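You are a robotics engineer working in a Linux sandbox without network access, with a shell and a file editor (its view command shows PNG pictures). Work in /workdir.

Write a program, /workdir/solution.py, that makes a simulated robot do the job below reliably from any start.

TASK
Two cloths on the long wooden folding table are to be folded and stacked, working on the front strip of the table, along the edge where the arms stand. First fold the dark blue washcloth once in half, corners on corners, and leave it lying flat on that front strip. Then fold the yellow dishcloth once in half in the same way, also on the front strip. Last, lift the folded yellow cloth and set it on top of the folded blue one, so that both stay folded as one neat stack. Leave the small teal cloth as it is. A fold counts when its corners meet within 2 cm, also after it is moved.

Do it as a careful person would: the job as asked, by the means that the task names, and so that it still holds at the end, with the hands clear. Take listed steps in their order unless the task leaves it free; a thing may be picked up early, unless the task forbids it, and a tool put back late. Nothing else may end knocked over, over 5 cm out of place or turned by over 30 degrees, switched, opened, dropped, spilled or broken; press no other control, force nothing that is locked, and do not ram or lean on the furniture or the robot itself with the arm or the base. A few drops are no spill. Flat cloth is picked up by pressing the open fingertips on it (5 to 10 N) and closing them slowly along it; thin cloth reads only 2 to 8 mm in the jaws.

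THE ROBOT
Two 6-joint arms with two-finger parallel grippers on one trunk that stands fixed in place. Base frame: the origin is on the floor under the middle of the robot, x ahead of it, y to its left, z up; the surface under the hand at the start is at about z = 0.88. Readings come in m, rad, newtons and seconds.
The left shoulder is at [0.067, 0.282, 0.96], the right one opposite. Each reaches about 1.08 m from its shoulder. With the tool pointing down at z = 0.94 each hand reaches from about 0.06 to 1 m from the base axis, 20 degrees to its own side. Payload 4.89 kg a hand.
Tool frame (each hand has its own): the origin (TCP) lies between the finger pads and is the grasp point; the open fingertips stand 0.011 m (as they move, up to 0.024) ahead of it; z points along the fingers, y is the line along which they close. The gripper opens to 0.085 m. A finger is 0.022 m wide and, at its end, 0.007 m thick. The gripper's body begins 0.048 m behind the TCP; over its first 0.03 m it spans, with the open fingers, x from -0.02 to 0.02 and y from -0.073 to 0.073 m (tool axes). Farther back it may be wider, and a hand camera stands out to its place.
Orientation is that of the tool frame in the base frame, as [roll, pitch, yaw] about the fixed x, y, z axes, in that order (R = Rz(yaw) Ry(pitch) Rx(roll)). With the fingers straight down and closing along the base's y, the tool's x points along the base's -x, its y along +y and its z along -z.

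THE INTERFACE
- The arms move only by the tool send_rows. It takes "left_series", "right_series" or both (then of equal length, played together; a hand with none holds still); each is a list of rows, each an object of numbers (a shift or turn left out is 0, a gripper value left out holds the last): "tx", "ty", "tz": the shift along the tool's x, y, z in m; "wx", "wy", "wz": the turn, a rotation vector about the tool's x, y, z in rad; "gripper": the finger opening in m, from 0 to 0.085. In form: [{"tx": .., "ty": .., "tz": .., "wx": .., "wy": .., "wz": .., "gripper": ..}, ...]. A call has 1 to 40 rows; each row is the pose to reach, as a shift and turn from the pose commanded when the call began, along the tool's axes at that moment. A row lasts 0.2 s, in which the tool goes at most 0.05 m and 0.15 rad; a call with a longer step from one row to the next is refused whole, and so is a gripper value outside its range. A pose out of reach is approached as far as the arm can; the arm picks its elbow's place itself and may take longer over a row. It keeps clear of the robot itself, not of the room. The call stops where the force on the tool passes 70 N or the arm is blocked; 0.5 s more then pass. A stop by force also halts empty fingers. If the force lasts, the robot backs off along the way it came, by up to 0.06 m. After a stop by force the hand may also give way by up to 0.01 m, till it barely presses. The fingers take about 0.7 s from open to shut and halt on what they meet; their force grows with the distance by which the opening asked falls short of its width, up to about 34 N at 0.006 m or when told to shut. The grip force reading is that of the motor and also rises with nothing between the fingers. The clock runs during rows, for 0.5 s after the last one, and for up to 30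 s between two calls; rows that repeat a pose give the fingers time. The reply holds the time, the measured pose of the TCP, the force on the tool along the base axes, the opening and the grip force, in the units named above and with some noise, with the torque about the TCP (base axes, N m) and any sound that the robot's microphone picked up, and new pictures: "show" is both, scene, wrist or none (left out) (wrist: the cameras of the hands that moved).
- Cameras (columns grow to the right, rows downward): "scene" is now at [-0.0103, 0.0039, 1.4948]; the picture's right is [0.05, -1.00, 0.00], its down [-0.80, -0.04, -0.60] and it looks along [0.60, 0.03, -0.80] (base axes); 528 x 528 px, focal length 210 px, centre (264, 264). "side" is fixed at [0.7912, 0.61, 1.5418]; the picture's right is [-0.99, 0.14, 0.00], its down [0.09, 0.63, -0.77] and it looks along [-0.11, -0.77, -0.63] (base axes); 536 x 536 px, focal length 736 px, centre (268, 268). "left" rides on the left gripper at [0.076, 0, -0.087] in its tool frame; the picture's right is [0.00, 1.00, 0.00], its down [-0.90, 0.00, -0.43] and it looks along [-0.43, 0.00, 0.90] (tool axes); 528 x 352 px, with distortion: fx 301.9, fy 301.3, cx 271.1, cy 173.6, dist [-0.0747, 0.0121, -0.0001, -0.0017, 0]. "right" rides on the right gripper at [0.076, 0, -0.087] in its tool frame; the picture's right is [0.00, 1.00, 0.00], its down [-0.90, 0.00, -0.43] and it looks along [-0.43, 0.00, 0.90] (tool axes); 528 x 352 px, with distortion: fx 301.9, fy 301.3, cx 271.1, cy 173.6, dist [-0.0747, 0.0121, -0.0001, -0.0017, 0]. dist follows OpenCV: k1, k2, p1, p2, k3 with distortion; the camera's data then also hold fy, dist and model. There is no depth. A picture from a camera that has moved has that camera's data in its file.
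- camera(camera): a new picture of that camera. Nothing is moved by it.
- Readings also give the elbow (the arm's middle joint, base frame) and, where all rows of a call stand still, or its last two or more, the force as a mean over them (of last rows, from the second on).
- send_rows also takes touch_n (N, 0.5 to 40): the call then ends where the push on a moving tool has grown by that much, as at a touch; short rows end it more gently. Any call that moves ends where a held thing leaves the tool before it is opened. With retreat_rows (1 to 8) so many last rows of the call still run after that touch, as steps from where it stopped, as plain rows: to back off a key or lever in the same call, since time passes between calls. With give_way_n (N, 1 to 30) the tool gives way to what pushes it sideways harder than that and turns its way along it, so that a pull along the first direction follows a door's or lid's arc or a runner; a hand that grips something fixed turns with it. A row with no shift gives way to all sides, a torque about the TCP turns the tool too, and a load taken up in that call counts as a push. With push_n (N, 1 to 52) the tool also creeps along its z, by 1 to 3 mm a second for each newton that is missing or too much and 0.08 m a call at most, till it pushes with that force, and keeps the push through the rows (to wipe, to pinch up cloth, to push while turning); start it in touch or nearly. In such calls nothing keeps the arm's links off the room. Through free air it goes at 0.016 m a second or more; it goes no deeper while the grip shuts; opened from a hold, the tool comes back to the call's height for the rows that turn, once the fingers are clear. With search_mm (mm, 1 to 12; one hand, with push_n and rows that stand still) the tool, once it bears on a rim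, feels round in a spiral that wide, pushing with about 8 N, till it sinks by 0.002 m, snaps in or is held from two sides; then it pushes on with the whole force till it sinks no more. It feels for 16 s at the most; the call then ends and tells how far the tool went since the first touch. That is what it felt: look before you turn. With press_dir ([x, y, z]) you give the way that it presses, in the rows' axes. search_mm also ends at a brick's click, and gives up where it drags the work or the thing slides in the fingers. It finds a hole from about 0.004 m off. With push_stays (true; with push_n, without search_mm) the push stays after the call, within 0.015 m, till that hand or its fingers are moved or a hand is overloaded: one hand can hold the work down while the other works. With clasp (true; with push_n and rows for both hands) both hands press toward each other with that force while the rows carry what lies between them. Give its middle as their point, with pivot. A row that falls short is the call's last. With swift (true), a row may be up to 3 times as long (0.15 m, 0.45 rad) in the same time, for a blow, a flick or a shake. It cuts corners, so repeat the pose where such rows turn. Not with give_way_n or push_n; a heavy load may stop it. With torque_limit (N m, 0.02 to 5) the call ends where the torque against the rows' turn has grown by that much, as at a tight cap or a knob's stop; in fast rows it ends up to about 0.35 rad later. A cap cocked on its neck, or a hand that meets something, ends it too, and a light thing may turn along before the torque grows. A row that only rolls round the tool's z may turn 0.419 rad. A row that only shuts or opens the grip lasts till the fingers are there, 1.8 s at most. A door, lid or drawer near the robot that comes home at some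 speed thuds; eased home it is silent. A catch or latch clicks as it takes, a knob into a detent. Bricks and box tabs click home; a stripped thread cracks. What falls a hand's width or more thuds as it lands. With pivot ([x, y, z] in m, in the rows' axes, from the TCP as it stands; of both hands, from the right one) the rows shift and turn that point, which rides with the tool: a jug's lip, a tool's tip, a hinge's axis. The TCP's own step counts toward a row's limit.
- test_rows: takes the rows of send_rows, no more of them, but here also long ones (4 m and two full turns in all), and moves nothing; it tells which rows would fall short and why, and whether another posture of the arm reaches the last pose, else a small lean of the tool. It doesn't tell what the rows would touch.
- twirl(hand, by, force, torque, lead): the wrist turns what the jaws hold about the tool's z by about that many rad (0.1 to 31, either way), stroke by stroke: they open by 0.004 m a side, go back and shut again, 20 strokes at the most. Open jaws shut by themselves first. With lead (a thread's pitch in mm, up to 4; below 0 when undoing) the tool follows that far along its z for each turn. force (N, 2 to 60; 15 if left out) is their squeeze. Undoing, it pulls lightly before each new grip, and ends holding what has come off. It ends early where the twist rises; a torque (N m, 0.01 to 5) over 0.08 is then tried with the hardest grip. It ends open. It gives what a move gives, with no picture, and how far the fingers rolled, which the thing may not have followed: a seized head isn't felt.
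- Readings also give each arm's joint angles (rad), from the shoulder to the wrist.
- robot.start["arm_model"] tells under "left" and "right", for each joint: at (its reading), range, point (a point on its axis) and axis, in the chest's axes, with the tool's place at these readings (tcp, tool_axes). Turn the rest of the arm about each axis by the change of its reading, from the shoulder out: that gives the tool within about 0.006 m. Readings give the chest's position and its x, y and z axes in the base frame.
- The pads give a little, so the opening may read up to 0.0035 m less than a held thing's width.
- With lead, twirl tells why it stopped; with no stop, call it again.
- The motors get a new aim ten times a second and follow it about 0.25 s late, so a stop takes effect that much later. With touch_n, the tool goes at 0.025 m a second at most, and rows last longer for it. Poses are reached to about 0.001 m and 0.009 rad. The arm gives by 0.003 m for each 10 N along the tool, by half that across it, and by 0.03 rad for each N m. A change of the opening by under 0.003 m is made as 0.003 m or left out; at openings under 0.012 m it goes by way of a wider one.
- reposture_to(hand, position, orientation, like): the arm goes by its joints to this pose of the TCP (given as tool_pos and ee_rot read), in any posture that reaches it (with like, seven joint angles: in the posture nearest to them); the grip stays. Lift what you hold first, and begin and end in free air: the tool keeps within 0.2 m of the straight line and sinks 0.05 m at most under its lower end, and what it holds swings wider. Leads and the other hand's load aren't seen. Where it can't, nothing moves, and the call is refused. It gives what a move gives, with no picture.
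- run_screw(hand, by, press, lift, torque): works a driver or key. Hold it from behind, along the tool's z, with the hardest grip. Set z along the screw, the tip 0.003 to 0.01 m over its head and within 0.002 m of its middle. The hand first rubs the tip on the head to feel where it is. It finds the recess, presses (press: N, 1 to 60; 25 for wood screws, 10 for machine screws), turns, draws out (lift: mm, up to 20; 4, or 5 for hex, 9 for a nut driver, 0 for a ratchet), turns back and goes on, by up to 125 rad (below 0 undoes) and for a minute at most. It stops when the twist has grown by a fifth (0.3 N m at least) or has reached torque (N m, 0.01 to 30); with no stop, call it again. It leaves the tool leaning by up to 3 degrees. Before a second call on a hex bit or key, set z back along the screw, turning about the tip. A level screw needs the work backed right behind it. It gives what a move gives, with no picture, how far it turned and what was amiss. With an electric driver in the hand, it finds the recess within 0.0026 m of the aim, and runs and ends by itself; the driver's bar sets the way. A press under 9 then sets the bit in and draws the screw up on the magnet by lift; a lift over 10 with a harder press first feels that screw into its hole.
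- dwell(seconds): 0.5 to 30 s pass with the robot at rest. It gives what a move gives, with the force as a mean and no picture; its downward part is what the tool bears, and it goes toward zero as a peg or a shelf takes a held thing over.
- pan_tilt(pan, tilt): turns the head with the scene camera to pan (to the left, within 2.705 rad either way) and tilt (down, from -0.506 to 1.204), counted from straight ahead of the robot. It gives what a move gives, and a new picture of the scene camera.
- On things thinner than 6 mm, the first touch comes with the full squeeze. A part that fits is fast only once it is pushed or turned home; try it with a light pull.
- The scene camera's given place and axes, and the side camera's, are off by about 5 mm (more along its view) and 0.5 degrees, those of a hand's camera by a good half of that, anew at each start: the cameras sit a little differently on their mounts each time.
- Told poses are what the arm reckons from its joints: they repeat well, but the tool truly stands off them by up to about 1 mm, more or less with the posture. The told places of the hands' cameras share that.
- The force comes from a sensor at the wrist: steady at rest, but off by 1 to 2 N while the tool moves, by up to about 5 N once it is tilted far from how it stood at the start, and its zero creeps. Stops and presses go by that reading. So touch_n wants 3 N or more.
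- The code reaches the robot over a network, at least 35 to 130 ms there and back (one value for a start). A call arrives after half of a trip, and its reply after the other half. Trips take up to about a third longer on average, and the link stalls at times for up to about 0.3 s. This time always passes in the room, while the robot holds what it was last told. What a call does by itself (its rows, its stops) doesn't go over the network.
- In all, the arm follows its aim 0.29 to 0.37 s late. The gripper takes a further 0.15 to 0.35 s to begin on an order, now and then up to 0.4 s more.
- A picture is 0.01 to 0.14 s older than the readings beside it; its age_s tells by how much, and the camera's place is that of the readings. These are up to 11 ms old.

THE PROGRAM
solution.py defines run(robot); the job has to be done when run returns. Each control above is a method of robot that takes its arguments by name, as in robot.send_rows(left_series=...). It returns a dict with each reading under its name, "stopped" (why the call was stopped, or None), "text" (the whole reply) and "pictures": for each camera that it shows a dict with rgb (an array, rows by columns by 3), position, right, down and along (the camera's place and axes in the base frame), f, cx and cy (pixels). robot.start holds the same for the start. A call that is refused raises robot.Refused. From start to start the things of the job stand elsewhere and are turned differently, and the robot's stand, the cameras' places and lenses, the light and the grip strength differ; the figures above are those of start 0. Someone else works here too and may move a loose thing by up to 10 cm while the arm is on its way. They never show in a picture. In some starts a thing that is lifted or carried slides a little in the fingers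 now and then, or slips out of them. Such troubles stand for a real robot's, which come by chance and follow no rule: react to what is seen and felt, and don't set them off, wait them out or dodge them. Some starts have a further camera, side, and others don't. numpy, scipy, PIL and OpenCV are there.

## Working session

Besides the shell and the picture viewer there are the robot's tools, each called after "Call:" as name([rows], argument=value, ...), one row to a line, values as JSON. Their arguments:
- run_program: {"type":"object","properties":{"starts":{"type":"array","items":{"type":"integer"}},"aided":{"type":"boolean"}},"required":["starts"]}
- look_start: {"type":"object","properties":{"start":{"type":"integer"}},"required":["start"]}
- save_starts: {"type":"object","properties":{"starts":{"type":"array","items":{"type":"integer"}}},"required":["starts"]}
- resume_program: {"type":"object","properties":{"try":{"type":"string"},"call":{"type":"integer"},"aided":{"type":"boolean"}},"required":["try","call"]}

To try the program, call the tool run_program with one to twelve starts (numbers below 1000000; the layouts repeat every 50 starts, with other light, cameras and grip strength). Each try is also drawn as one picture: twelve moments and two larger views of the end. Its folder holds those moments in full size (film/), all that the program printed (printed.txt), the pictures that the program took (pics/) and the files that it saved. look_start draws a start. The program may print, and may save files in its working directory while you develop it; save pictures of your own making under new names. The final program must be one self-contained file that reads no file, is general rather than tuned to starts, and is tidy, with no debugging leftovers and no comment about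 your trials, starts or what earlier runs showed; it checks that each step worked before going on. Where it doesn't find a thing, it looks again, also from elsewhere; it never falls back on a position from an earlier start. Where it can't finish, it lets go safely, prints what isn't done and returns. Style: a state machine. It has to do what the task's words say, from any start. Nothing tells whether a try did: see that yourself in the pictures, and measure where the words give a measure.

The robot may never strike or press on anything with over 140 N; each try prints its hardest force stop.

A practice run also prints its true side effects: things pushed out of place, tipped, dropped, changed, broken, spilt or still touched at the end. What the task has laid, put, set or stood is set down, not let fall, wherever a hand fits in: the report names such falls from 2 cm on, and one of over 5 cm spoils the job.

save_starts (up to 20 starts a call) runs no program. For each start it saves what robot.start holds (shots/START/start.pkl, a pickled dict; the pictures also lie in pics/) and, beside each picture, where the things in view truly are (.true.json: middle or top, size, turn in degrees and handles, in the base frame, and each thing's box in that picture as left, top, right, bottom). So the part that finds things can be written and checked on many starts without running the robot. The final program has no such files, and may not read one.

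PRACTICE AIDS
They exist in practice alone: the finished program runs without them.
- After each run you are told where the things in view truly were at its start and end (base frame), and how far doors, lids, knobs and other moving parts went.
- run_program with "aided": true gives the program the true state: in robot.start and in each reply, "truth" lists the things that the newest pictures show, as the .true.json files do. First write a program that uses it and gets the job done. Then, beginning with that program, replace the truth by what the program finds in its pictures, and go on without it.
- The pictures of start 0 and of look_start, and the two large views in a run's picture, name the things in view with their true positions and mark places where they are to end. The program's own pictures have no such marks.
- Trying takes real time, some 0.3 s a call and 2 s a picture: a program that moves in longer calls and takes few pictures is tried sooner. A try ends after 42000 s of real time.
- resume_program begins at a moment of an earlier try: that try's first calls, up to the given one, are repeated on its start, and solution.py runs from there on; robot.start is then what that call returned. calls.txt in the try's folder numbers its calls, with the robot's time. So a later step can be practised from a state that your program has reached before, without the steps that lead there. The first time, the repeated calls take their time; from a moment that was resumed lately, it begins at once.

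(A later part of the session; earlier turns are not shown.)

Call:
run_program(starts=[0,1,2,3,4,5,6,7,8,9], aided=true)

```text
start 0: the program ran to its end; ended at 171 s after 109 calls; force stops 0; side effects: none; picture: runs/017_start0/film.png
truly, at the start (base frame, m): blue washcloth middle [0.528, 0.038, 0.883], its own corners [[0.421, 0.135, 0.883], [0.429, -0.063, 0.883], [0.628, -0.055, 0.884], [0.62, 0.142, 0.884]], 100% lying open; folding table front top [0.495, 0.04, 0.88], turned -90.0 degrees; yellow dishcloth middle [0.528, -0.262, 0.881], its own corners [[0.434, -0.168, 0.881], [0.421, -0.336, 0.881], [0.617, -0.352, 0.883], [0.631, -0.185, 0.881]], 100% lying open; sponge middle [0.625, 0.37, 0.896]; stain brush middle [0.625, 0.24, 0.897], turned -80.0 degrees; kitchen scale tare button middle [0.664, -0.385, 0.899], slid to -0.0 (shut 0.0, open 0.002); dosing cup middle [0.735, 0.41, 0.91], turned -90.0 degrees; kitchen scale middle [0.75, -0.33, 0.889], turned -90.0 degrees; brass door key middle [0.785, 0.245, 0.881], turned -70.0 degrees; sock drawer middle [0.597, -0.18, 0.75], slid to -0.0 (shut 0.0, open 0.336); teal baby washcloth middle [0.699, 0.577, 0.883], its own corners [[0.627, 0.649, 0.884], [0.629, 0.511, 0.883], [0.766, 0.508, 0.885], [0.765, 0.646, 0.883]], 100% lying open; stain kit drawer middle [0.597, 0.26, 0.75], slid to 0.0 (shut 0.0, open 0.336); detergent pump middle [1.017, 0.34, 1.046], slid to -0.0 (shut 0.0, open 0.018); clothes peg leg middle [0.933, -0.233, 0.889], turned to -0.0 degrees (shut 0.0, open 22.0); clothes peg middle [0.935, -0.222, 0.889], turned 0.0 degrees; clothes peg middle [0.935, -0.256, 0.889], turned 0.0 degrees
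truly, at the end (base frame, m): blue washcloth middle [0.481, 0.036, 0.886], its own corners [[0.423, 0.135, 0.883], [0.429, -0.062, 0.883], [0.446, -0.06, 0.894], [0.444, 0.135, 0.891]], 55% lying open; folding table front top [0.495, 0.04, 0.88], turned -90.0 degrees; yellow dishcloth middle [0.48, 0.039, 0.898], its own corners [[0.449, 0.12, 0.909], [0.451, -0.036, 0.907], [0.447, -0.038, 0.905], [0.446, 0.124, 0.902]], 41% lying open; stain brush middle [0.625, 0.24, 0.897], turned -80.0 degrees; sponge middle [0.625, 0.37, 0.896]; kitchen scale tare button middle [0.664, -0.385, 0.899], slid to -0.0 (shut 0.0, open 0.002); kitchen scale middle [0.75, -0.33, 0.889], turned -90.0 degrees; dosing cup middle [0.735, 0.41, 0.91], turned -90.0 degrees; stain kit drawer middle [0.597, 0.26, 0.75], slid to 0.0 (shut 0.0, open 0.336); sock drawer middle [0.597, -0.18, 0.75], slid to -0.0 (shut 0.0, open 0.336)
truly, parts that move: kitchen scale tare button slides from 0 (shut) to 2 (open) mm: -0 at the start, -0 to -0 on the way, -0 at the end; sock drawer slides from 0 (shut) to 336 (open) mm: -0 at the start, -0 to -0 on the way, -0 at the end; stain kit drawer slides from 0 (shut) to 336 (open) mm: 0 at the start, 0 to 0 on the way, 0 at the end; detergent pump slides from 0 (shut) to 18 (open) mm: -0 at the start, -0 to -0 on the way, -0 at the end; clothes peg leg turns from 0 (shut) to 22 (open) degrees: -0 at the start, -0 to -0 on the way, -0 at the end; clothes peg leg turns from 0 (shut) to 22 (open) degrees: -0 at the start, -0 to -0 on the way, -0 at the end; clothes peg leg turns from 0 (shut) to 22 (open) degrees: -0 at the start, -0 to -0 on the way, -0 at the end; spare pacs drawer slides from 0 (shut) to 336 (open) mm: 0 at the start, 0 to 0 on the way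, 0 at the end

start 1: the program ran to its end; ended at 165 s after 106 calls; force stops 0; side effects: none; picture: runs/017_start1/film.png
truly, at the start (base frame, m): blue washcloth middle [0.578, 0.088, 0.883], its own corners [[0.471, 0.185, 0.883], [0.479, -0.013, 0.883], [0.678, -0.005, 0.884], [0.67, 0.192, 0.884]], 100% lying open; folding table front top [0.545, 0.09, 0.88], turned -90.0 degrees; yellow dishcloth middle [0.578, -0.212, 0.881], its own corners [[0.484, -0.118, 0.881], [0.471, -0.286, 0.881], [0.667, -0.302, 0.883], [0.681, -0.135, 0.881]], 100% lying open; sponge middle [0.586, 0.42, 0.896]; dosing cup middle [0.696, 0.46, 0.91], turned -90.0 degrees; stain brush middle [0.586, 0.29, 0.897], turned -80.0 degrees; kitchen scale tare button middle [0.714, -0.335, 0.899], slid to -0.0 (shut 0.0, open 0.002); brass door key middle [0.835, 0.295, 0.881], turned -70.0 degrees; kitchen scale middle [0.8, -0.28, 0.889], turned -90.0 degrees; teal baby washcloth middle [0.749, 0.627, 0.883], its own corners [[0.677, 0.699, 0.884], [0.679, 0.561, 0.883], [0.816, 0.558, 0.885], [0.815, 0.696, 0.883]], 100% lying open; sock drawer middle [0.647, -0.13, 0.75], slid to -0.0 (shut 0.0, open 0.336); stain kit drawer middle [0.647, 0.31, 0.75], slid to 0.0 (shut 0.0, open 0.336)
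truly, at the end (base frame, m): blue washcloth middle [0.533, 0.086, 0.886], its own corners [[0.476, 0.185, 0.883], [0.482, -0.012, 0.883], [0.499, -0.012, 0.894], [0.49, 0.184, 0.89]], 54% lying open; folding table front top [0.545, 0.09, 0.88], turned -90.0 degrees; yellow dishcloth middle [0.533, 0.087, 0.898], its own corners [[0.493, 0.168, 0.91], [0.502, 0.005, 0.91], [0.511, 0.006, 0.898], [0.492, 0.169, 0.901]], 41% lying open; stain brush middle [0.586, 0.29, 0.897], turned -80.0 degrees; kitchen scale tare button middle [0.714, -0.335, 0.899], slid to -0.0 (shut 0.0, open 0.002); sponge middle [0.586, 0.42, 0.896]; kitchen scale middle [0.8, -0.28, 0.889], turned -90.0 degrees; dosing cup middle [0.696, 0.46, 0.91], turned -90.0 degrees; brass door key middle [0.835, 0.295, 0.881], turned -70.0 degrees; stain kit drawer middle [0.647, 0.31, 0.75], slid to 0.0 (shut 0.0, open 0.336); sock drawer middle [0.647, -0.13, 0.75], slid to -0.0 (shut 0.0, open 0.336)
truly, parts that move: kitchen scale tare button slides from 0 (shut) to 2 (open) mm: -0 at the start, -0 to -0 on the way, -0 at the end; sock drawer slides from 0 (shut) to 336 (open) mm: -0 at the start, -0 to -0 on the way, -0 at the end; stain kit drawer slides from 0 (shut) to 336 (open) mm: 0 at the start, 0 to 0 on the way, 0 at the end; clothes peg leg turns from 0 (shut) to 22 (open) degrees: -0 at the start, -0 to -0 on the way, -0 at the end; clothes peg leg turns from 0 (shut) to 22 (open) degrees: -0 at the start, -0 to -0 on the way, -0 at the end; spare pacs drawer slides from 0 (shut) to 336 (open) mm: 0 at the start, 0 to 0 on the way, 0 at the end; clothes peg leg turns from 0 (shut) to 22 (open) degrees: -0 at the start, -0 to -0 on the way, -0 at the end; clothes peg leg turns from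 0 (shut) to 22 (open) degrees: -0 at the start, -0 to -0 on the way, -0 at the end

start 2: the program ran to its end; ended at 207 s after 134 calls; force stops 0; side effects: none; picture: runs/017_start2/film.png
truly, at the start (base frame, m): blue washcloth middle [0.628, 0.088, 0.883], its own corners [[0.521, 0.185, 0.883], [0.529, -0.013, 0.883], [0.728, -0.005, 0.884], [0.72, 0.192, 0.884]], 100% lying open; folding table front top [0.595, 0.09, 0.88], turned -90.0 degrees; yellow dishcloth middle [0.628, -0.212, 0.881], its own corners [[0.534, -0.118, 0.881], [0.521, -0.286, 0.881], [0.717, -0.302, 0.883], [0.731, -0.135, 0.881]], 100% lying open; kitchen scale tare button middle [0.764, -0.335, 0.899], slid to -0.0 (shut 0.0, open 0.002); kitchen scale middle [0.85, -0.28, 0.889], turned -90.0 degrees; stain brush middle [0.625, 0.29, 0.897], turned -80.0 degrees; sponge middle [0.625, 0.42, 0.896]; dosing cup middle [0.735, 0.46, 0.91], turned -90.0 degrees; sock drawer middle [0.697, -0.13, 0.75], slid to -0.0 (shut 0.0, open 0.336); hand crank washer lid middle [0.941, -0.57, 1.056], turned to -0.0 degrees (shut 0.0, open 105.0); hand washer crank middle [0.95, -0.585, 1.001], turned to -0.0 degrees (shut 0.0, open 360.0); clothes peg leg middle [1.033, -0.251, 0.889], turned to -0.0 degrees (shut 0.0, open 22.0); clothes peg middle [1.035, -0.24, 0.889], turned 0.0 degrees; hand crank washer middle [0.961, -0.57, 0.967], turned -90.0 degrees; clothes peg leg middle [1.033, -0.217, 0.889], turned to -0.0 degrees (shut 0.0, open 22.0); clothes peg middle [1.035, -0.206, 0.889], turned 0.0 degrees
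truly, at the end (base frame, m): blue washcloth middle [0.585, 0.086, 0.886], its own corners [[0.532, 0.186, 0.883], [0.532, -0.012, 0.883], [0.547, -0.01, 0.895], [0.546, 0.186, 0.891]], 54% lying open; folding table front top [0.595, 0.09, 0.88], turned -90.0 degrees; yellow dishcloth middle [0.593, 0.086, 0.899], its own corners [[0.566, 0.172, 0.91], [0.554, 0.009, 0.901], [0.559, 0.007, 0.898], [0.564, 0.171, 0.901]], 41% lying open; stain brush middle [0.625, 0.29, 0.897], turned -80.0 degrees; sponge middle [0.625, 0.42, 0.896]; kitchen scale tare button middle [0.764, -0.335, 0.899], slid to -0.0 (shut 0.0, open 0.002); dosing cup middle [0.735, 0.46, 0.91], turned -90.0 degrees; kitchen scale middle [0.85, -0.28, 0.889], turned -90.0 degrees; stain kit drawer middle [0.697, 0.31, 0.75], slid to 0.0 (shut 0.0, open 0.336); sock drawer middle [0.697, -0.13, 0.75], slid to -0.0 (shut 0.0, open 0.336); brass door key middle [0.885, 0.295, 0.881], turned -70.0 degrees
truly, parts that move: kitchen scale tare button slides from 0 (shut) to 2 (open) mm: -0 at the start, -0 to -0 on the way, -0 at the end; sock drawer slides from 0 (shut) to 336 (open) mm: -0 at the start, -0 to -0 on the way, -0 at the end; hand crank washer lid turns from 0 (shut) to 105 (open) degrees: -0 at the start, -0 to -0 on the way, -0 at the end; hand washer crank turns from 0 (shut) to 360 (open) degrees: -0 at the start, -0 to -0 on the way, -0 at the end; clothes peg leg turns from 0 (shut) to 22 (open) degrees: -0 at the start, -0 to -0 on the way, -0 at the end; clothes peg leg turns from 0 (shut) to 22 (open) degrees: -0 at the start, -0 to -0 on the way, -0 at the end; stain kit drawer slides from 0 (shut) to 336 (open) mm: 0 at the start, 0 to 0 on the way, 0 at the end; clothes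 peg leg turns from 0 (shut) to 22 (open) degrees: -0 at the start, -0 to -0 on the way, -0 at the end

start 3: the program crashed; ended at 272 s after 163 calls; force stops 0; side effects: none; picture: runs/017_start3/film.png
truly, at the start (base frame, m): blue washcloth middle [0.578, 0.038, 0.883], its own corners [[0.471, 0.135, 0.883], [0.479, -0.063, 0.883], [0.678, -0.055, 0.884], [0.67, 0.142, 0.884]], 100% lying open; folding table front top [0.545, 0.04, 0.88], turned -90.0 degrees; yellow dishcloth middle [0.578, -0.262, 0.881], its own corners [[0.484, -0.168, 0.881], [0.471, -0.336, 0.881], [0.667, -0.352, 0.883], [0.681, -0.185, 0.881]], 100% lying open; kitchen scale tare button middle [0.714, -0.385, 0.899], slid to -0.0 (shut 0.0, open 0.002); stain brush middle [0.577, 0.24, 0.897], turned -80.0 degrees; kitchen scale middle [0.8, -0.33, 0.889], turned -90.0 degrees; sponge middle [0.577, 0.37, 0.896]; dosing cup middle [0.687, 0.41, 0.91], turned -90.0 degrees; sock drawer middle [0.647, -0.18, 0.75], slid to -0.0 (shut 0.0, open 0.336); hand crank washer lid middle [0.891, -0.62, 1.056], turned to -0.0 degrees (shut 0.0, open 105.0); clothes peg leg middle [0.983, -0.301, 0.889], turned to -0.0 degrees (shut 0.0, open 22.0); clothes peg middle [0.985, -0.29, 0.889], turned 0.0 degrees; clothes peg leg middle [0.983, -0.267, 0.889], turned to -0.0 degrees (shut 0.0, open 22.0); clothes peg middle [0.985, -0.256, 0.889], turned 0.0 degrees; clothes peg leg middle [0.983, -0.233, 0.889], turned to -0.0 degrees (shut 0.0, open 22.0); peg tray middle [0.985, -0.245, 0.892], turned -90.0 degrees
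truly, at the end (base frame, m): blue washcloth middle [0.522, 0.036, 0.887], its own corners [[0.474, 0.136, 0.883], [0.481, -0.062, 0.883], [0.477, -0.062, 0.894], [0.472, 0.135, 0.895]], 55% lying open; folding table front top [0.545, 0.04, 0.88], turned -90.0 degrees; yellow dishcloth middle [0.508, -0.265, 0.886], its own corners [[0.453, -0.186, 0.881], [0.472, -0.353, 0.881], [0.485, -0.339, 0.89], [0.505, -0.177, 0.891]], 40% lying open; kitchen scale tare button middle [0.714, -0.385, 0.899], slid to -0.0 (shut 0.0, open 0.002); kitchen scale middle [0.8, -0.33, 0.889], turned -90.0 degrees; sock drawer middle [0.647, -0.18, 0.75], slid to -0.0 (shut 0.0, open 0.336); spare pacs drawer middle [0.647, -0.62, 0.75], slid to 0.0 (shut 0.0, open 0.336)
truly, parts that move: kitchen scale tare button slides from 0 (shut) to 2 (open) mm: -0 at the start, -0 to -0 on the way, -0 at the end; sock drawer slides from 0 (shut) to 336 (open) mm: -0 at the start, -0 to -0 on the way, -0 at the end; hand crank washer lid turns from 0 (shut) to 105 (open) degrees: -0 at the start, -0 to -0 on the way, -0 at the end; clothes peg leg turns from 0 (shut) to 22 (open) degrees: -0 at the start, -0 to -0 on the way, -0 at the end; clothes peg leg turns from 0 (shut) to 22 (open) degrees: -0 at the start, -0 to -0 on the way, -0 at the end; clothes peg leg turns from 0 (shut) to 22 (open) degrees: -0 at the start, -0 to -0 on the way, -0 at the end; stain kit drawer slides from 0 (shut) to 336 (open) mm: 0 at the start, 0 to 0 on the way, 0 at the end; spare pacs drawer slides from 0 (shut) to 336 (open) mm: 0 at the start, 0 to 0 on the way, 0 at the end
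Traceback (most recent call last):
  File "solution.py", line 789, in run
    (globals().get('resumed') or _run)(Proxy(robot))
    ~~~~~~~~~~~~~~~~~~~~~~~~~~~~~~~~~~^^^^^^^^^^^^^^
  File "solution.py", line 692, in run
    job.run()
    ~~~~~~~^^
  File "solution.py", line 421, in run
    state = state()
  File "solution.py", line 782, in g
    DEV['state']=name; log('STATE',name,self.steps[:1]); return f(self)
                                                                ~^^^^^^
  File "solution.py", line 637, in spread
    if self.pinch(cloth, grip):
       ~~~~~~~~~~^^^^^^^^^^^^^
  File "solution.py", line 726, in pinch
    h={'plough':(0.0085,0.004),'plough2':(0.0065,0.0025)}[how][0 if blue else 1]
      ~~~~~~~~~~~~~~~~~~~~~~~~~~~~~~~~~~~~~~~~~~~~~~~~~~~^^^^^
KeyError: ''

start 4: the program crashed; ended at 119 s after 84 calls; force stops 0; side effects: none; picture: runs/017_start4/film.png
truly, at the start (base frame, m): blue washcloth middle [0.628, 0.088, 0.883], its own corners [[0.521, 0.185, 0.883], [0.529, -0.013, 0.883], [0.728, -0.005, 0.884], [0.72, 0.192, 0.884]], 100% lying open; folding table front top [0.595, 0.09, 0.88], turned -90.0 degrees; yellow dishcloth middle [0.628, -0.212, 0.881], its own corners [[0.534, -0.118, 0.881], [0.521, -0.286, 0.881], [0.717, -0.302, 0.883], [0.731, -0.135, 0.881]], 100% lying open; stain brush middle [0.659, 0.29, 0.897], turned -80.0 degrees; kitchen scale tare button middle [0.764, -0.335, 0.899], slid to -0.0 (shut 0.0, open 0.002); sponge middle [0.659, 0.42, 0.896]; kitchen scale middle [0.85, -0.28, 0.889], turned -90.0 degrees; sock drawer middle [0.697, -0.13, 0.75], slid to -0.0 (shut 0.0, open 0.336); dosing cup middle [0.769, 0.46, 0.91], turned -90.0 degrees
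truly, at the end (base frame, m): blue washcloth middle [0.569, 0.087, 0.887], its own corners [[0.521, 0.184, 0.883], [0.531, -0.012, 0.883], [0.525, -0.011, 0.895], [0.515, 0.184, 0.888]], 54% lying open; folding table front top [0.595, 0.09, 0.88], turned -90.0 degrees; yellow dishcloth middle [0.584, -0.257, 0.894], its own corners [[0.511, -0.207, 0.882], [0.626, -0.285, 0.881], [0.596, -0.289, 0.886], [0.508, -0.241, 0.881]], 30% lying open; kitchen scale tare button middle [0.764, -0.335, 0.899], slid to -0.0 (shut 0.0, open 0.002); kitchen scale middle [0.85, -0.28, 0.889], turned -90.0 degrees; sock drawer middle [0.697, -0.13, 0.75], slid to -0.0 (shut 0.0, open 0.336); hand crank washer lid middle [0.941, -0.57, 1.056], turned to -0.0 degrees (shut 0.0, open 105.0); clothes peg leg middle [1.033, -0.251, 0.889], turned to -0.0 degrees (shut 0.0, open 22.0); clothes peg middle [1.035, -0.24, 0.889], turned 0.0 degrees; clothes peg leg middle [1.033, -0.217, 0.889], turned to -0.0 degrees (shut 0.0, open 22.0); spare pacs drawer middle [0.697, -0.57, 0.75], slid to 0.0 (shut 0.0, open 0.336); clothes peg middle [1.035, -0.206, 0.889], turned 0.0 degrees; clothes peg leg middle [1.033, -0.183, 0.889], turned to -0.0 degrees (shut 0.0, open 22.0); peg tray middle [1.035, -0.195, 0.892], turned -90.0 degrees; clothes peg middle [1.035, -0.172, 0.889], turned 0.0 degrees; hand washer crank middle [0.95, -0.585, 1.001], turned to -0.0 degrees (shut 0.0, open 360.0)
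truly, parts that move: kitchen scale tare button slides from 0 (shut) to 2 (open) mm: -0 at the start, -0 to -0 on the way, -0 at the end; sock drawer slides from 0 (shut) to 336 (open) mm: -0 at the start, -0 to -0 on the way, -0 at the end; stain kit drawer slides from 0 (shut) to 336 (open) mm: 0 at the start, 0 to 0 on the way, 0 at the end; clothes peg leg turns from 0 (shut) to 22 (open) degrees: -0 at the start, -0 to -0 on the way, -0 at the end; clothes peg leg turns from 0 (shut) to 22 (open) degrees: -0 at the start, -0 to -0 on the way, -0 at the end; clothes peg leg turns from 0 (shut) to 22 (open) degrees: -0 at the start, -0 to -0 on the way, -0 at the end; spare pacs drawer slides from 0 (shut) to 336 (open) mm: 0 at the start, 0 to 0 on the way, 0 at the end; clothes peg leg turns from 0 (shut) to 22 (open) degrees: -0 at the start, -0 to -0 on the way, -0 at the end
Traceback (most recent call last):
  File "solution.py", line 789, in run
    (globals().get('resumed') or _run)(Proxy(robot))
    ~~~~~~~~~~~~~~~~~~~~~~~~~~~~~~~~~~^^^^^^^^^^^^^^
  File "solution.py", line 692, in run
    job.run()
    ~~~~~~~^^
  File "solution.py", line 421, in run
    state = state()
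  File "solution.py", line 782, in g
    DEV['state']=name; log('STATE',name,self.steps[:1]); return f(self)
                                                                ~^^^^^^
  File "solution.py", line 637, in spread
    if self.pinch(cloth, grip):
       ~~~~~~~~~~^^^^^^^^^^^^^
  File "solution.py", line 726, in pinch
    h={'plough':(0.0085,0.004),'plough2':(0.0065,0.0025)}[how][0 if blue else 1]
      ~~~~~~~~~~~~~~~~~~~~~~~~~~~~~~~~~~~~~~~~~~~~~~~~~~~^^^^^
KeyError: ''

start 5: the program crashed; ended at 218 s after 129 calls; force stops 0; side effects: none; picture: runs/017_start5/film.png
truly, at the start (base frame, m): blue washcloth middle [0.578, 0.038, 0.883], its own corners [[0.471, 0.135, 0.883], [0.479, -0.063, 0.883], [0.678, -0.055, 0.884], [0.67, 0.142, 0.884]], 100% lying open; folding table front top [0.545, 0.04, 0.88], turned -90.0 degrees; yellow dishcloth middle [0.578, -0.262, 0.881], its own corners [[0.484, -0.168, 0.881], [0.471, -0.336, 0.881], [0.667, -0.352, 0.883], [0.681, -0.185, 0.881]], 100% lying open; stain brush middle [0.672, 0.24, 0.897], turned -80.0 degrees; sponge middle [0.672, 0.37, 0.896]; brass door key middle [0.835, 0.245, 0.881], turned -70.0 degrees; dosing cup middle [0.782, 0.41, 0.91], turned -90.0 degrees; stain kit drawer middle [0.647, 0.26, 0.75], slid to 0.0 (shut 0.0, open 0.336); kitchen scale tare button middle [0.714, -0.385, 0.899], slid to -0.0 (shut 0.0, open 0.002); sock drawer middle [0.647, -0.18, 0.75], slid to -0.0 (shut 0.0, open 0.336); kitchen scale middle [0.8, -0.33, 0.889], turned -90.0 degrees; laundry soap bar middle [1.0, 0.07, 0.898], turned -90.0 degrees; softener pump middle [1.067, 0.19, 1.046], slid to -0.0 (shut 0.0, open 0.018); soap dish middle [1.0, 0.07, 0.886], turned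 -90.0 degrees; teal baby washcloth middle [0.749, 0.577, 0.883], its own corners [[0.677, 0.649, 0.884], [0.679, 0.511, 0.883], [0.816, 0.508, 0.885], [0.815, 0.646, 0.883]], 100% lying open; detergent pump middle [1.067, 0.34, 1.046], slid to -0.0 (shut 0.0, open 0.018)
truly, at the end (base frame, m): blue washcloth middle [0.523, 0.037, 0.886], its own corners [[0.475, 0.136, 0.883], [0.482, -0.061, 0.883], [0.477, -0.059, 0.893], [0.473, 0.135, 0.889]], 55% lying open; folding table front top [0.545, 0.04, 0.88], turned -90.0 degrees; yellow dishcloth middle [0.507, -0.264, 0.883], its own corners [[0.454, -0.178, 0.881], [0.456, -0.346, 0.881], [0.484, -0.345, 0.891], [0.478, -0.181, 0.891]], 54% lying open; kitchen scale tare button middle [0.714, -0.385, 0.899], slid to -0.0 (shut 0.0, open 0.002); kitchen scale middle [0.8, -0.33, 0.889], turned -90.0 degrees; sock drawer middle [0.647, -0.18, 0.75], slid to -0.0 (shut 0.0, open 0.336); spare pacs drawer middle [0.647, -0.62, 0.75], slid to 0.0 (shut 0.0, open 0.336)
truly, parts that move: stain kit drawer slides from 0 (shut) to 336 (open) mm: 0 at the start, 0 to 0 on the way, 0 at the end; kitchen scale tare button slides from 0 (shut) to 2 (open) mm: -0 at the start, -0 to -0 on the way, -0 at the end; sock drawer slides from 0 (shut) to 336 (open) mm: -0 at the start, -0 to -0 on the way, -0 at the end; softener pump slides from 0 (shut) to 18 (open) mm: -0 at the start, -0 to -0 on the way, -0 at the end; detergent pump slides from 0 (shut) to 18 (open) mm: -0 at the start, -0 to -0 on the way, -0 at the end; clothes peg leg turns from 0 (shut) to 22 (open) degrees: -0 at the start, -0 to -0 on the way, -0 at the end; clothes peg leg turns from 0 (shut) to 22 (open) degrees: -0 at the start, -0 to -0 on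 the way, -0 at the end; clothes peg leg turns from 0 (shut) to 22 (open) degrees: -0 at the start, -0 to -0 on the way, -0 at the end
Traceback (most recent call last):
  File "solution.py", line 789, in run
    (globals().get('resumed') or _run)(Proxy(robot))
    ~~~~~~~~~~~~~~~~~~~~~~~~~~~~~~~~~~^^^^^^^^^^^^^^
  File "solution.py", line 692, in run
    job.run()
    ~~~~~~~^^
  File "solution.py", line 421, in run
    state = state()
  File "solution.py", line 782, in g
    DEV['state']=name; log('STATE',name,self.steps[:1]); return f(self)
                                                                ~^^^^^^
  File "solution.py", line 637, in spread
    if self.pinch(cloth, grip):
       ~~~~~~~~~~^^^^^^^^^^^^^
  File "solution.py", line 726, in pinch
    h={'plough':(0.0085,0.004),'plough2':(0.0065,0.0025)}[how][0 if blue else 1]
      ~~~~~~~~~~~~~~~~~~~~~~~~~~~~~~~~~~~~~~~~~~~~~~~~~~~^^^^^
KeyError: ''

start 6: the program ran to its end; ended at 175 s after 109 calls; force stops 0; side effects: none; picture: runs/017_start6/film.png
truly, at the start (base frame, m): blue washcloth middle [0.578, 0.038, 0.883], its own corners [[0.471, 0.135, 0.883], [0.479, -0.063, 0.883], [0.678, -0.055, 0.884], [0.67, 0.142, 0.884]], 100% lying open; folding table front top [0.545, 0.04, 0.88], turned -90.0 degrees; yellow dishcloth middle [0.578, -0.262, 0.881], its own corners [[0.484, -0.168, 0.881], [0.471, -0.336, 0.881], [0.667, -0.352, 0.883], [0.681, -0.185, 0.881]], 100% lying open; stain brush middle [0.609, 0.24, 0.897], turned -80.0 degrees; sponge middle [0.609, 0.37, 0.896]; kitchen scale tare button middle [0.714, -0.385, 0.899], slid to -0.0 (shut 0.0, open 0.002); dosing cup middle [0.719, 0.41, 0.91], turned -90.0 degrees; kitchen scale middle [0.8,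 -0.33, 0.889], turned -90.0 degrees; sock drawer middle [0.647, -0.18, 0.75], slid to -0.0 (shut 0.0, open 0.336); brass door key middle [0.835, 0.245, 0.881], turned -70.0 degrees; stain kit drawer middle [0.647, 0.26, 0.75], slid to 0.0 (shut 0.0, open 0.336)
truly, at the end (base frame, m): blue washcloth middle [0.532, 0.037, 0.886], its own corners [[0.473, 0.134, 0.883], [0.482, -0.063, 0.883], [0.495, -0.059, 0.894], [0.492, 0.136, 0.891]], 54% lying open; folding table front top [0.545, 0.04, 0.88], turned -90.0 degrees; yellow dishcloth middle [0.533, 0.04, 0.898], its own corners [[0.495, 0.126, 0.903], [0.509, -0.038, 0.914], [0.505, -0.041, 0.901], [0.494, 0.122, 0.901]], 40% lying open; stain brush middle [0.609, 0.24, 0.897], turned -80.0 degrees; sponge middle [0.609, 0.37, 0.896]; kitchen scale tare button middle [0.714, -0.385, 0.899], slid to -0.0 (shut 0.0, open 0.002); dosing cup middle [0.719, 0.41, 0.91], turned -90.0 degrees; kitchen scale middle [0.8, -0.33, 0.889], turned -90.0 degrees; brass door key middle [0.835, 0.245, 0.881], turned -70.0 degrees; sock drawer middle [0.647, -0.18, 0.75], slid to -0.0 (shut 0.0, open 0.336); stain kit drawer middle [0.647, 0.26, 0.75], slid to 0.0 (shut 0.0, open 0.336)
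truly, parts that move: kitchen scale tare button slides from 0 (shut) to 2 (open) mm: -0 at the start, -0 to -0 on the way, -0 at the end; sock drawer slides from 0 (shut) to 336 (open) mm: -0 at the start, -0 to -0 on the way, -0 at the end; stain kit drawer slides from 0 (shut) to 336 (open) mm: 0 at the start, 0 to 0 on the way, 0 at the end; clothes peg leg turns from 0 (shut) to 22 (open) degrees: -0 at the start, -0 to -0 on the way, -0 at the end; clothes peg leg turns from 0 (shut) to 22 (open) degrees: -0 at the start, -0 to -0 on the way, -0 at the end; clothes peg leg turns from 0 (shut) to 22 (open) degrees: -0 at the start, -0 to -0 on the way, -0 at the end; spare pacs drawer slides from 0 (shut) to 336 (open) mm: 0 at the start, 0 to 0 on the way, 0 at the end; hand crank washer lid turns from 0 (shut) to 105 (open) degrees: -0 at the start, -0 to -0 on the way, -0 at the end

start 7: the program ran to its end; ended at 284 s after 172 calls; force stops 0; side effects: none; picture: runs/017_start7/film.png
truly, at the start (base frame, m): blue washcloth middle [0.628, -0.012, 0.883], its own corners [[0.521, 0.085, 0.883], [0.529, -0.113, 0.883], [0.728, -0.105, 0.884], [0.72, 0.092, 0.884]], 100% lying open; folding table front top [0.595, -0.01, 0.88], turned -90.0 degrees; yellow dishcloth middle [0.628, -0.312, 0.881], its own corners [[0.534, -0.218, 0.881], [0.521, -0.386, 0.881], [0.717, -0.402, 0.883], [0.731, -0.235, 0.881]], 100% lying open; kitchen scale tare button middle [0.764, -0.435, 0.899], slid to -0.0 (shut 0.0, open 0.002); kitchen scale middle [0.85, -0.38, 0.889], turned -90.0 degrees; sock drawer middle [0.697, -0.23, 0.75], slid to -0.0 (shut 0.0, open 0.336); stain brush middle [0.812, 0.19, 0.897], turned -80.0 degrees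; sponge middle [0.812, 0.32, 0.896]; stain kit drawer middle [0.697, 0.21, 0.75], slid to 0.0 (shut 0.0, open 0.336); brass door key middle [0.885, 0.195, 0.881], turned -70.0 degrees
truly, at the end (base frame, m): blue washcloth middle [0.594, -0.017, 0.887], its own corners [[0.543, 0.081, 0.898], [0.545, -0.114, 0.891], [0.55, -0.111, 0.884], [0.556, 0.086, 0.884]], 53% lying open; folding table front top [0.595, -0.01, 0.88], turned -90.0 degrees; yellow dishcloth middle [0.698, -0.243, 0.888], its own corners [[0.639, -0.166, 0.881], [0.685, -0.323, 0.881], [0.678, -0.325, 0.895], [0.72, -0.209, 0.888]], 43% lying open; stain brush middle [0.812, 0.19, 0.897], turned -80.0 degrees; sponge middle [0.812, 0.32, 0.896]; kitchen scale tare button middle [0.764, -0.435, 0.899], slid to -0.0 (shut 0.0, open 0.002); stain kit drawer middle [0.697, 0.21, 0.75], slid to 0.0 (shut 0.0, open 0.336); sock drawer middle [0.697, -0.23, 0.75], slid to -0.0 (shut 0.0, open 0.336); kitchen scale middle [0.85, -0.38, 0.889], turned -90.0 degrees; brass door key middle [0.885, 0.195, 0.881], turned -70.0 degrees
truly, parts that move: kitchen scale tare button slides from 0 (shut) to 2 (open) mm: -0 at the start, -0 to -0 on the way, -0 at the end; sock drawer slides from 0 (shut) to 336 (open) mm: -0 at the start, -0 to -0 on the way, -0 at the end; stain kit drawer slides from 0 (shut) to 336 (open) mm: 0 at the start, 0 to 0 on the way, 0 at the end; softener pump slides from 0 (shut) to 18 (open) mm: -0 at the start, -0 to -0 on the way, -0 at the end; clothes peg leg turns from 0 (shut) to 22 (open) degrees: -0 at the start, -0 to -0 on the way, -0 at the end; spare pacs drawer slides from 0 (shut) to 336 (open) mm: 0 at the start, 0 to 0 on the way, 0 at the end; clothes peg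 leg turns from 0 (shut) to 22 (open) degrees: -0 at the start, -0 to -0 on the way, -0 at the end; clothes peg leg turns from 0 (shut) to 22 (open) degrees: -0 at the start, -0 to -0 on the way, -0 at the end
Not done: fold yellow, stack (row 1 steps farther than a row can; nothing moved).

start 8: the program ran to its end; ended at 255 s after 153 calls; force stops 0; side effects: none; picture: runs/017_start8/film.png
truly, at the start (base frame, m): blue washcloth middle [0.578, 0.088, 0.883], its own corners [[0.471, 0.185, 0.883], [0.479, -0.013, 0.883], [0.678, -0.005, 0.884], [0.67, 0.192, 0.884]], 100% lying open; folding table front top [0.545, 0.09, 0.88], turned -90.0 degrees; yellow dishcloth middle [0.578, -0.212, 0.881], its own corners [[0.484, -0.118, 0.881], [0.471, -0.286, 0.881], [0.667, -0.302, 0.883], [0.681, -0.135, 0.881]], 100% lying open; dosing cup middle [0.685, 0.46, 0.91], turned -90.0 degrees; sponge middle [0.575, 0.42, 0.896]; stain brush middle [0.575, 0.29, 0.897], turned -80.0 degrees; brass door key middle [0.835, 0.295, 0.881], turned -70.0 degrees; teal baby washcloth middle [0.749, 0.627, 0.883], its own corners [[0.677, 0.699, 0.884], [0.679, 0.561, 0.883], [0.816, 0.558, 0.885], [0.815, 0.696, 0.883]], 100% lying open; stain kit drawer middle [0.647, 0.31, 0.75], slid to 0.0 (shut 0.0, open 0.336); kitchen scale tare button middle [0.714, -0.335, 0.899], slid to -0.0 (shut 0.0, open 0.002); catch jug middle [0.947, 0.6, 0.928], turned -90.0 degrees; detergent pump middle [1.067, 0.39, 1.046], slid to -0.0 (shut 0.0, open 0.018); kitchen scale middle [0.8, -0.28, 0.889], turned -90.0 degrees; softener pump middle [1.067, 0.24, 1.046], slid to -0.0 (shut 0.0, open 0.018); sock drawer middle [0.647, -0.13, 0.75], slid to -0.0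 (shut 0.0, open 0.336); detergent dispenser middle [1.09, 0.39, 0.95], turned -90.0 degrees
truly, at the end (base frame, m): blue washcloth middle [0.534, 0.087, 0.886], its own corners [[0.477, 0.186, 0.883], [0.482, -0.011, 0.883], [0.496, -0.008, 0.895], [0.497, 0.188, 0.895]], 53% lying open; folding table front top [0.545, 0.09, 0.88], turned -90.0 degrees; yellow dishcloth middle [0.541, -0.211, 0.889], its own corners [[0.51, -0.125, 0.881], [0.509, -0.216, 0.881], [0.503, -0.282, 0.887], [0.588, -0.179, 0.887]], 35% lying open; stain brush middle [0.575, 0.29, 0.897], turned -80.0 degrees; kitchen scale tare button middle [0.714, -0.335, 0.899], slid to -0.0 (shut 0.0, open 0.002); sponge middle [0.575, 0.42, 0.896]; kitchen scale middle [0.8, -0.28, 0.889], turned -90.0 degrees; dosing cup middle [0.685, 0.46, 0.91], turned -90.0 degrees; brass door key middle [0.835, 0.295, 0.881], turned -70.0 degrees; stain kit drawer middle [0.647, 0.31, 0.75], slid to 0.0 (shut 0.0, open 0.336); sock drawer middle [0.647, -0.13, 0.75], slid to -0.0 (shut 0.0, open 0.336)
truly, parts that move: stain kit drawer slides from 0 (shut) to 336 (open) mm: 0 at the start, 0 to 0 on the way, 0 at the end; kitchen scale tare button slides from 0 (shut) to 2 (open) mm: -0 at the start, -0 to -0 on the way, -0 at the end; detergent pump slides from 0 (shut) to 18 (open) mm: -0 at the start, -0 to -0 on the way, -0 at the end; softener pump slides from 0 (shut) to 18 (open) mm: -0 at the start, -0 to -0 on the way, -0 at the end; sock drawer slides from 0 (shut) to 336 (open) mm: -0 at the start, -0 to -0 on the way, -0 at the end; spare pacs drawer slides from 0 (shut) to 336 (open) mm: 0 at the start, 0 to 0 on the way, 0 at the end; clothes peg leg turns from 0 (shut) to 22 (open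) degrees: -0 at the start, -0 to -0 on the way, -0 at the end; clothes peg leg turns from 0 (shut) to 22 (open) degrees: -0 at the start, -0 to -0 on the way, -0 at the end
Not done: fold yellow, stack (too many tries at 'spread').

start 9: the program ran to its end; ended at 126 s after 81 calls; force stops 0; side effects: none; picture: runs/017_start9/film.png
truly, at the start (base frame, m): blue washcloth middle [0.528, 0.038, 0.883], its own corners [[0.421, 0.135, 0.883], [0.429, -0.063, 0.883], [0.628, -0.055, 0.884], [0.62, 0.142, 0.884]], 100% lying open; folding table front top [0.495, 0.04, 0.88], turned -90.0 degrees; yellow dishcloth middle [0.528, -0.262, 0.881], its own corners [[0.434, -0.168, 0.881], [0.421, -0.336, 0.881], [0.617, -0.352, 0.883], [0.631, -0.185, 0.881]], 100% lying open; sponge middle [0.606, 0.37, 0.896]; stain brush middle [0.606, 0.24, 0.897], turned -80.0 degrees; dosing cup middle [0.716, 0.41, 0.91], turned -90.0 degrees; brass door key middle [0.785, 0.245, 0.881], turned -70.0 degrees; kitchen scale tare button middle [0.664, -0.385, 0.899], slid to -0.0 (shut 0.0, open 0.002); teal baby washcloth middle [0.699, 0.577, 0.883], its own corners [[0.627, 0.649, 0.884], [0.629, 0.511, 0.883], [0.766, 0.508, 0.885], [0.765, 0.646, 0.883]], 100% lying open; kitchen scale middle [0.75, -0.33, 0.889], turned -90.0 degrees; stain kit drawer middle [0.597, 0.26, 0.75], slid to 0.0 (shut 0.0, open 0.336); sock drawer middle [0.597, -0.18, 0.75], slid to -0.0 (shut 0.0, open 0.336); detergent pump middle [1.017, 0.34, 1.046], slid to -0.0 (shut 0.0, open 0.018); catch jug middle [0.897, 0.55, 0.928], turned -90.0 degrees; softener pump middle [1.017, 0.19, 1.046], slid to -0.0 (shut 0.0, open 0.018)
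truly, at the end (base frame, m): blue washcloth middle [0.473, 0.037, 0.887], its own corners [[0.423, 0.135, 0.883], [0.432, -0.062, 0.883], [0.428, -0.06, 0.897], [0.424, 0.136, 0.894]], 54% lying open; folding table front top [0.495, 0.04, 0.88], turned -90.0 degrees; yellow dishcloth middle [0.52, -0.236, 0.89], its own corners [[0.491, -0.185, 0.888], [0.457, -0.232, 0.881], [0.453, -0.252, 0.886], [0.5, -0.185, 0.903]], 29% lying open; stain brush middle [0.606, 0.24, 0.897], turned -80.0 degrees; sponge middle [0.606, 0.37, 0.896]; kitchen scale tare button middle [0.664, -0.385, 0.899], slid to -0.0 (shut 0.0, open 0.002); kitchen scale middle [0.75, -0.33, 0.889], turned -90.0 degrees; dosing cup middle [0.716, 0.41, 0.91], turned -90.0 degrees; brass door key middle [0.785, 0.245, 0.881], turned -70.0 degrees; sock drawer middle [0.597, -0.18, 0.75], slid to -0.0 (shut 0.0, open 0.336); stain kit drawer middle [0.597, 0.26, 0.75], slid to 0.0 (shut 0.0, open 0.336)
truly, parts that move: kitchen scale tare button slides from 0 (shut) to 2 (open) mm: -0 at the start, -0 to -0 on the way, -0 at the end; stain kit drawer slides from 0 (shut) to 336 (open) mm: 0 at the start, 0 to 0 on the way, 0 at the end; sock drawer slides from 0 (shut) to 336 (open) mm: -0 at the start, -0 to -0 on the way, -0 at the end; detergent pump slides from 0 (shut) to 18 (open) mm: -0 at the start, -0 to -0 on the way, -0 at the end; softener pump slides from 0 (shut) to 18 (open) mm: -0 at the start, -0 to -0 on the way, -0 at the end; clothes peg leg turns from 0 (shut) to 22 (open) degrees: -0 at the start, -0 to -0 on the way, -0 at the end; clothes peg leg turns from 0 (shut) to 22 (open) degrees: -0 at the start, -0 to -0 on the way, -0 at the end; spare pacs drawer slides from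 0 (shut) to 336 (open) mm: 0 at the start, 0 to 0 on the way, 0 at the end
Not done: fold yellow, stack (the yellow cloth lies crumpled).
```

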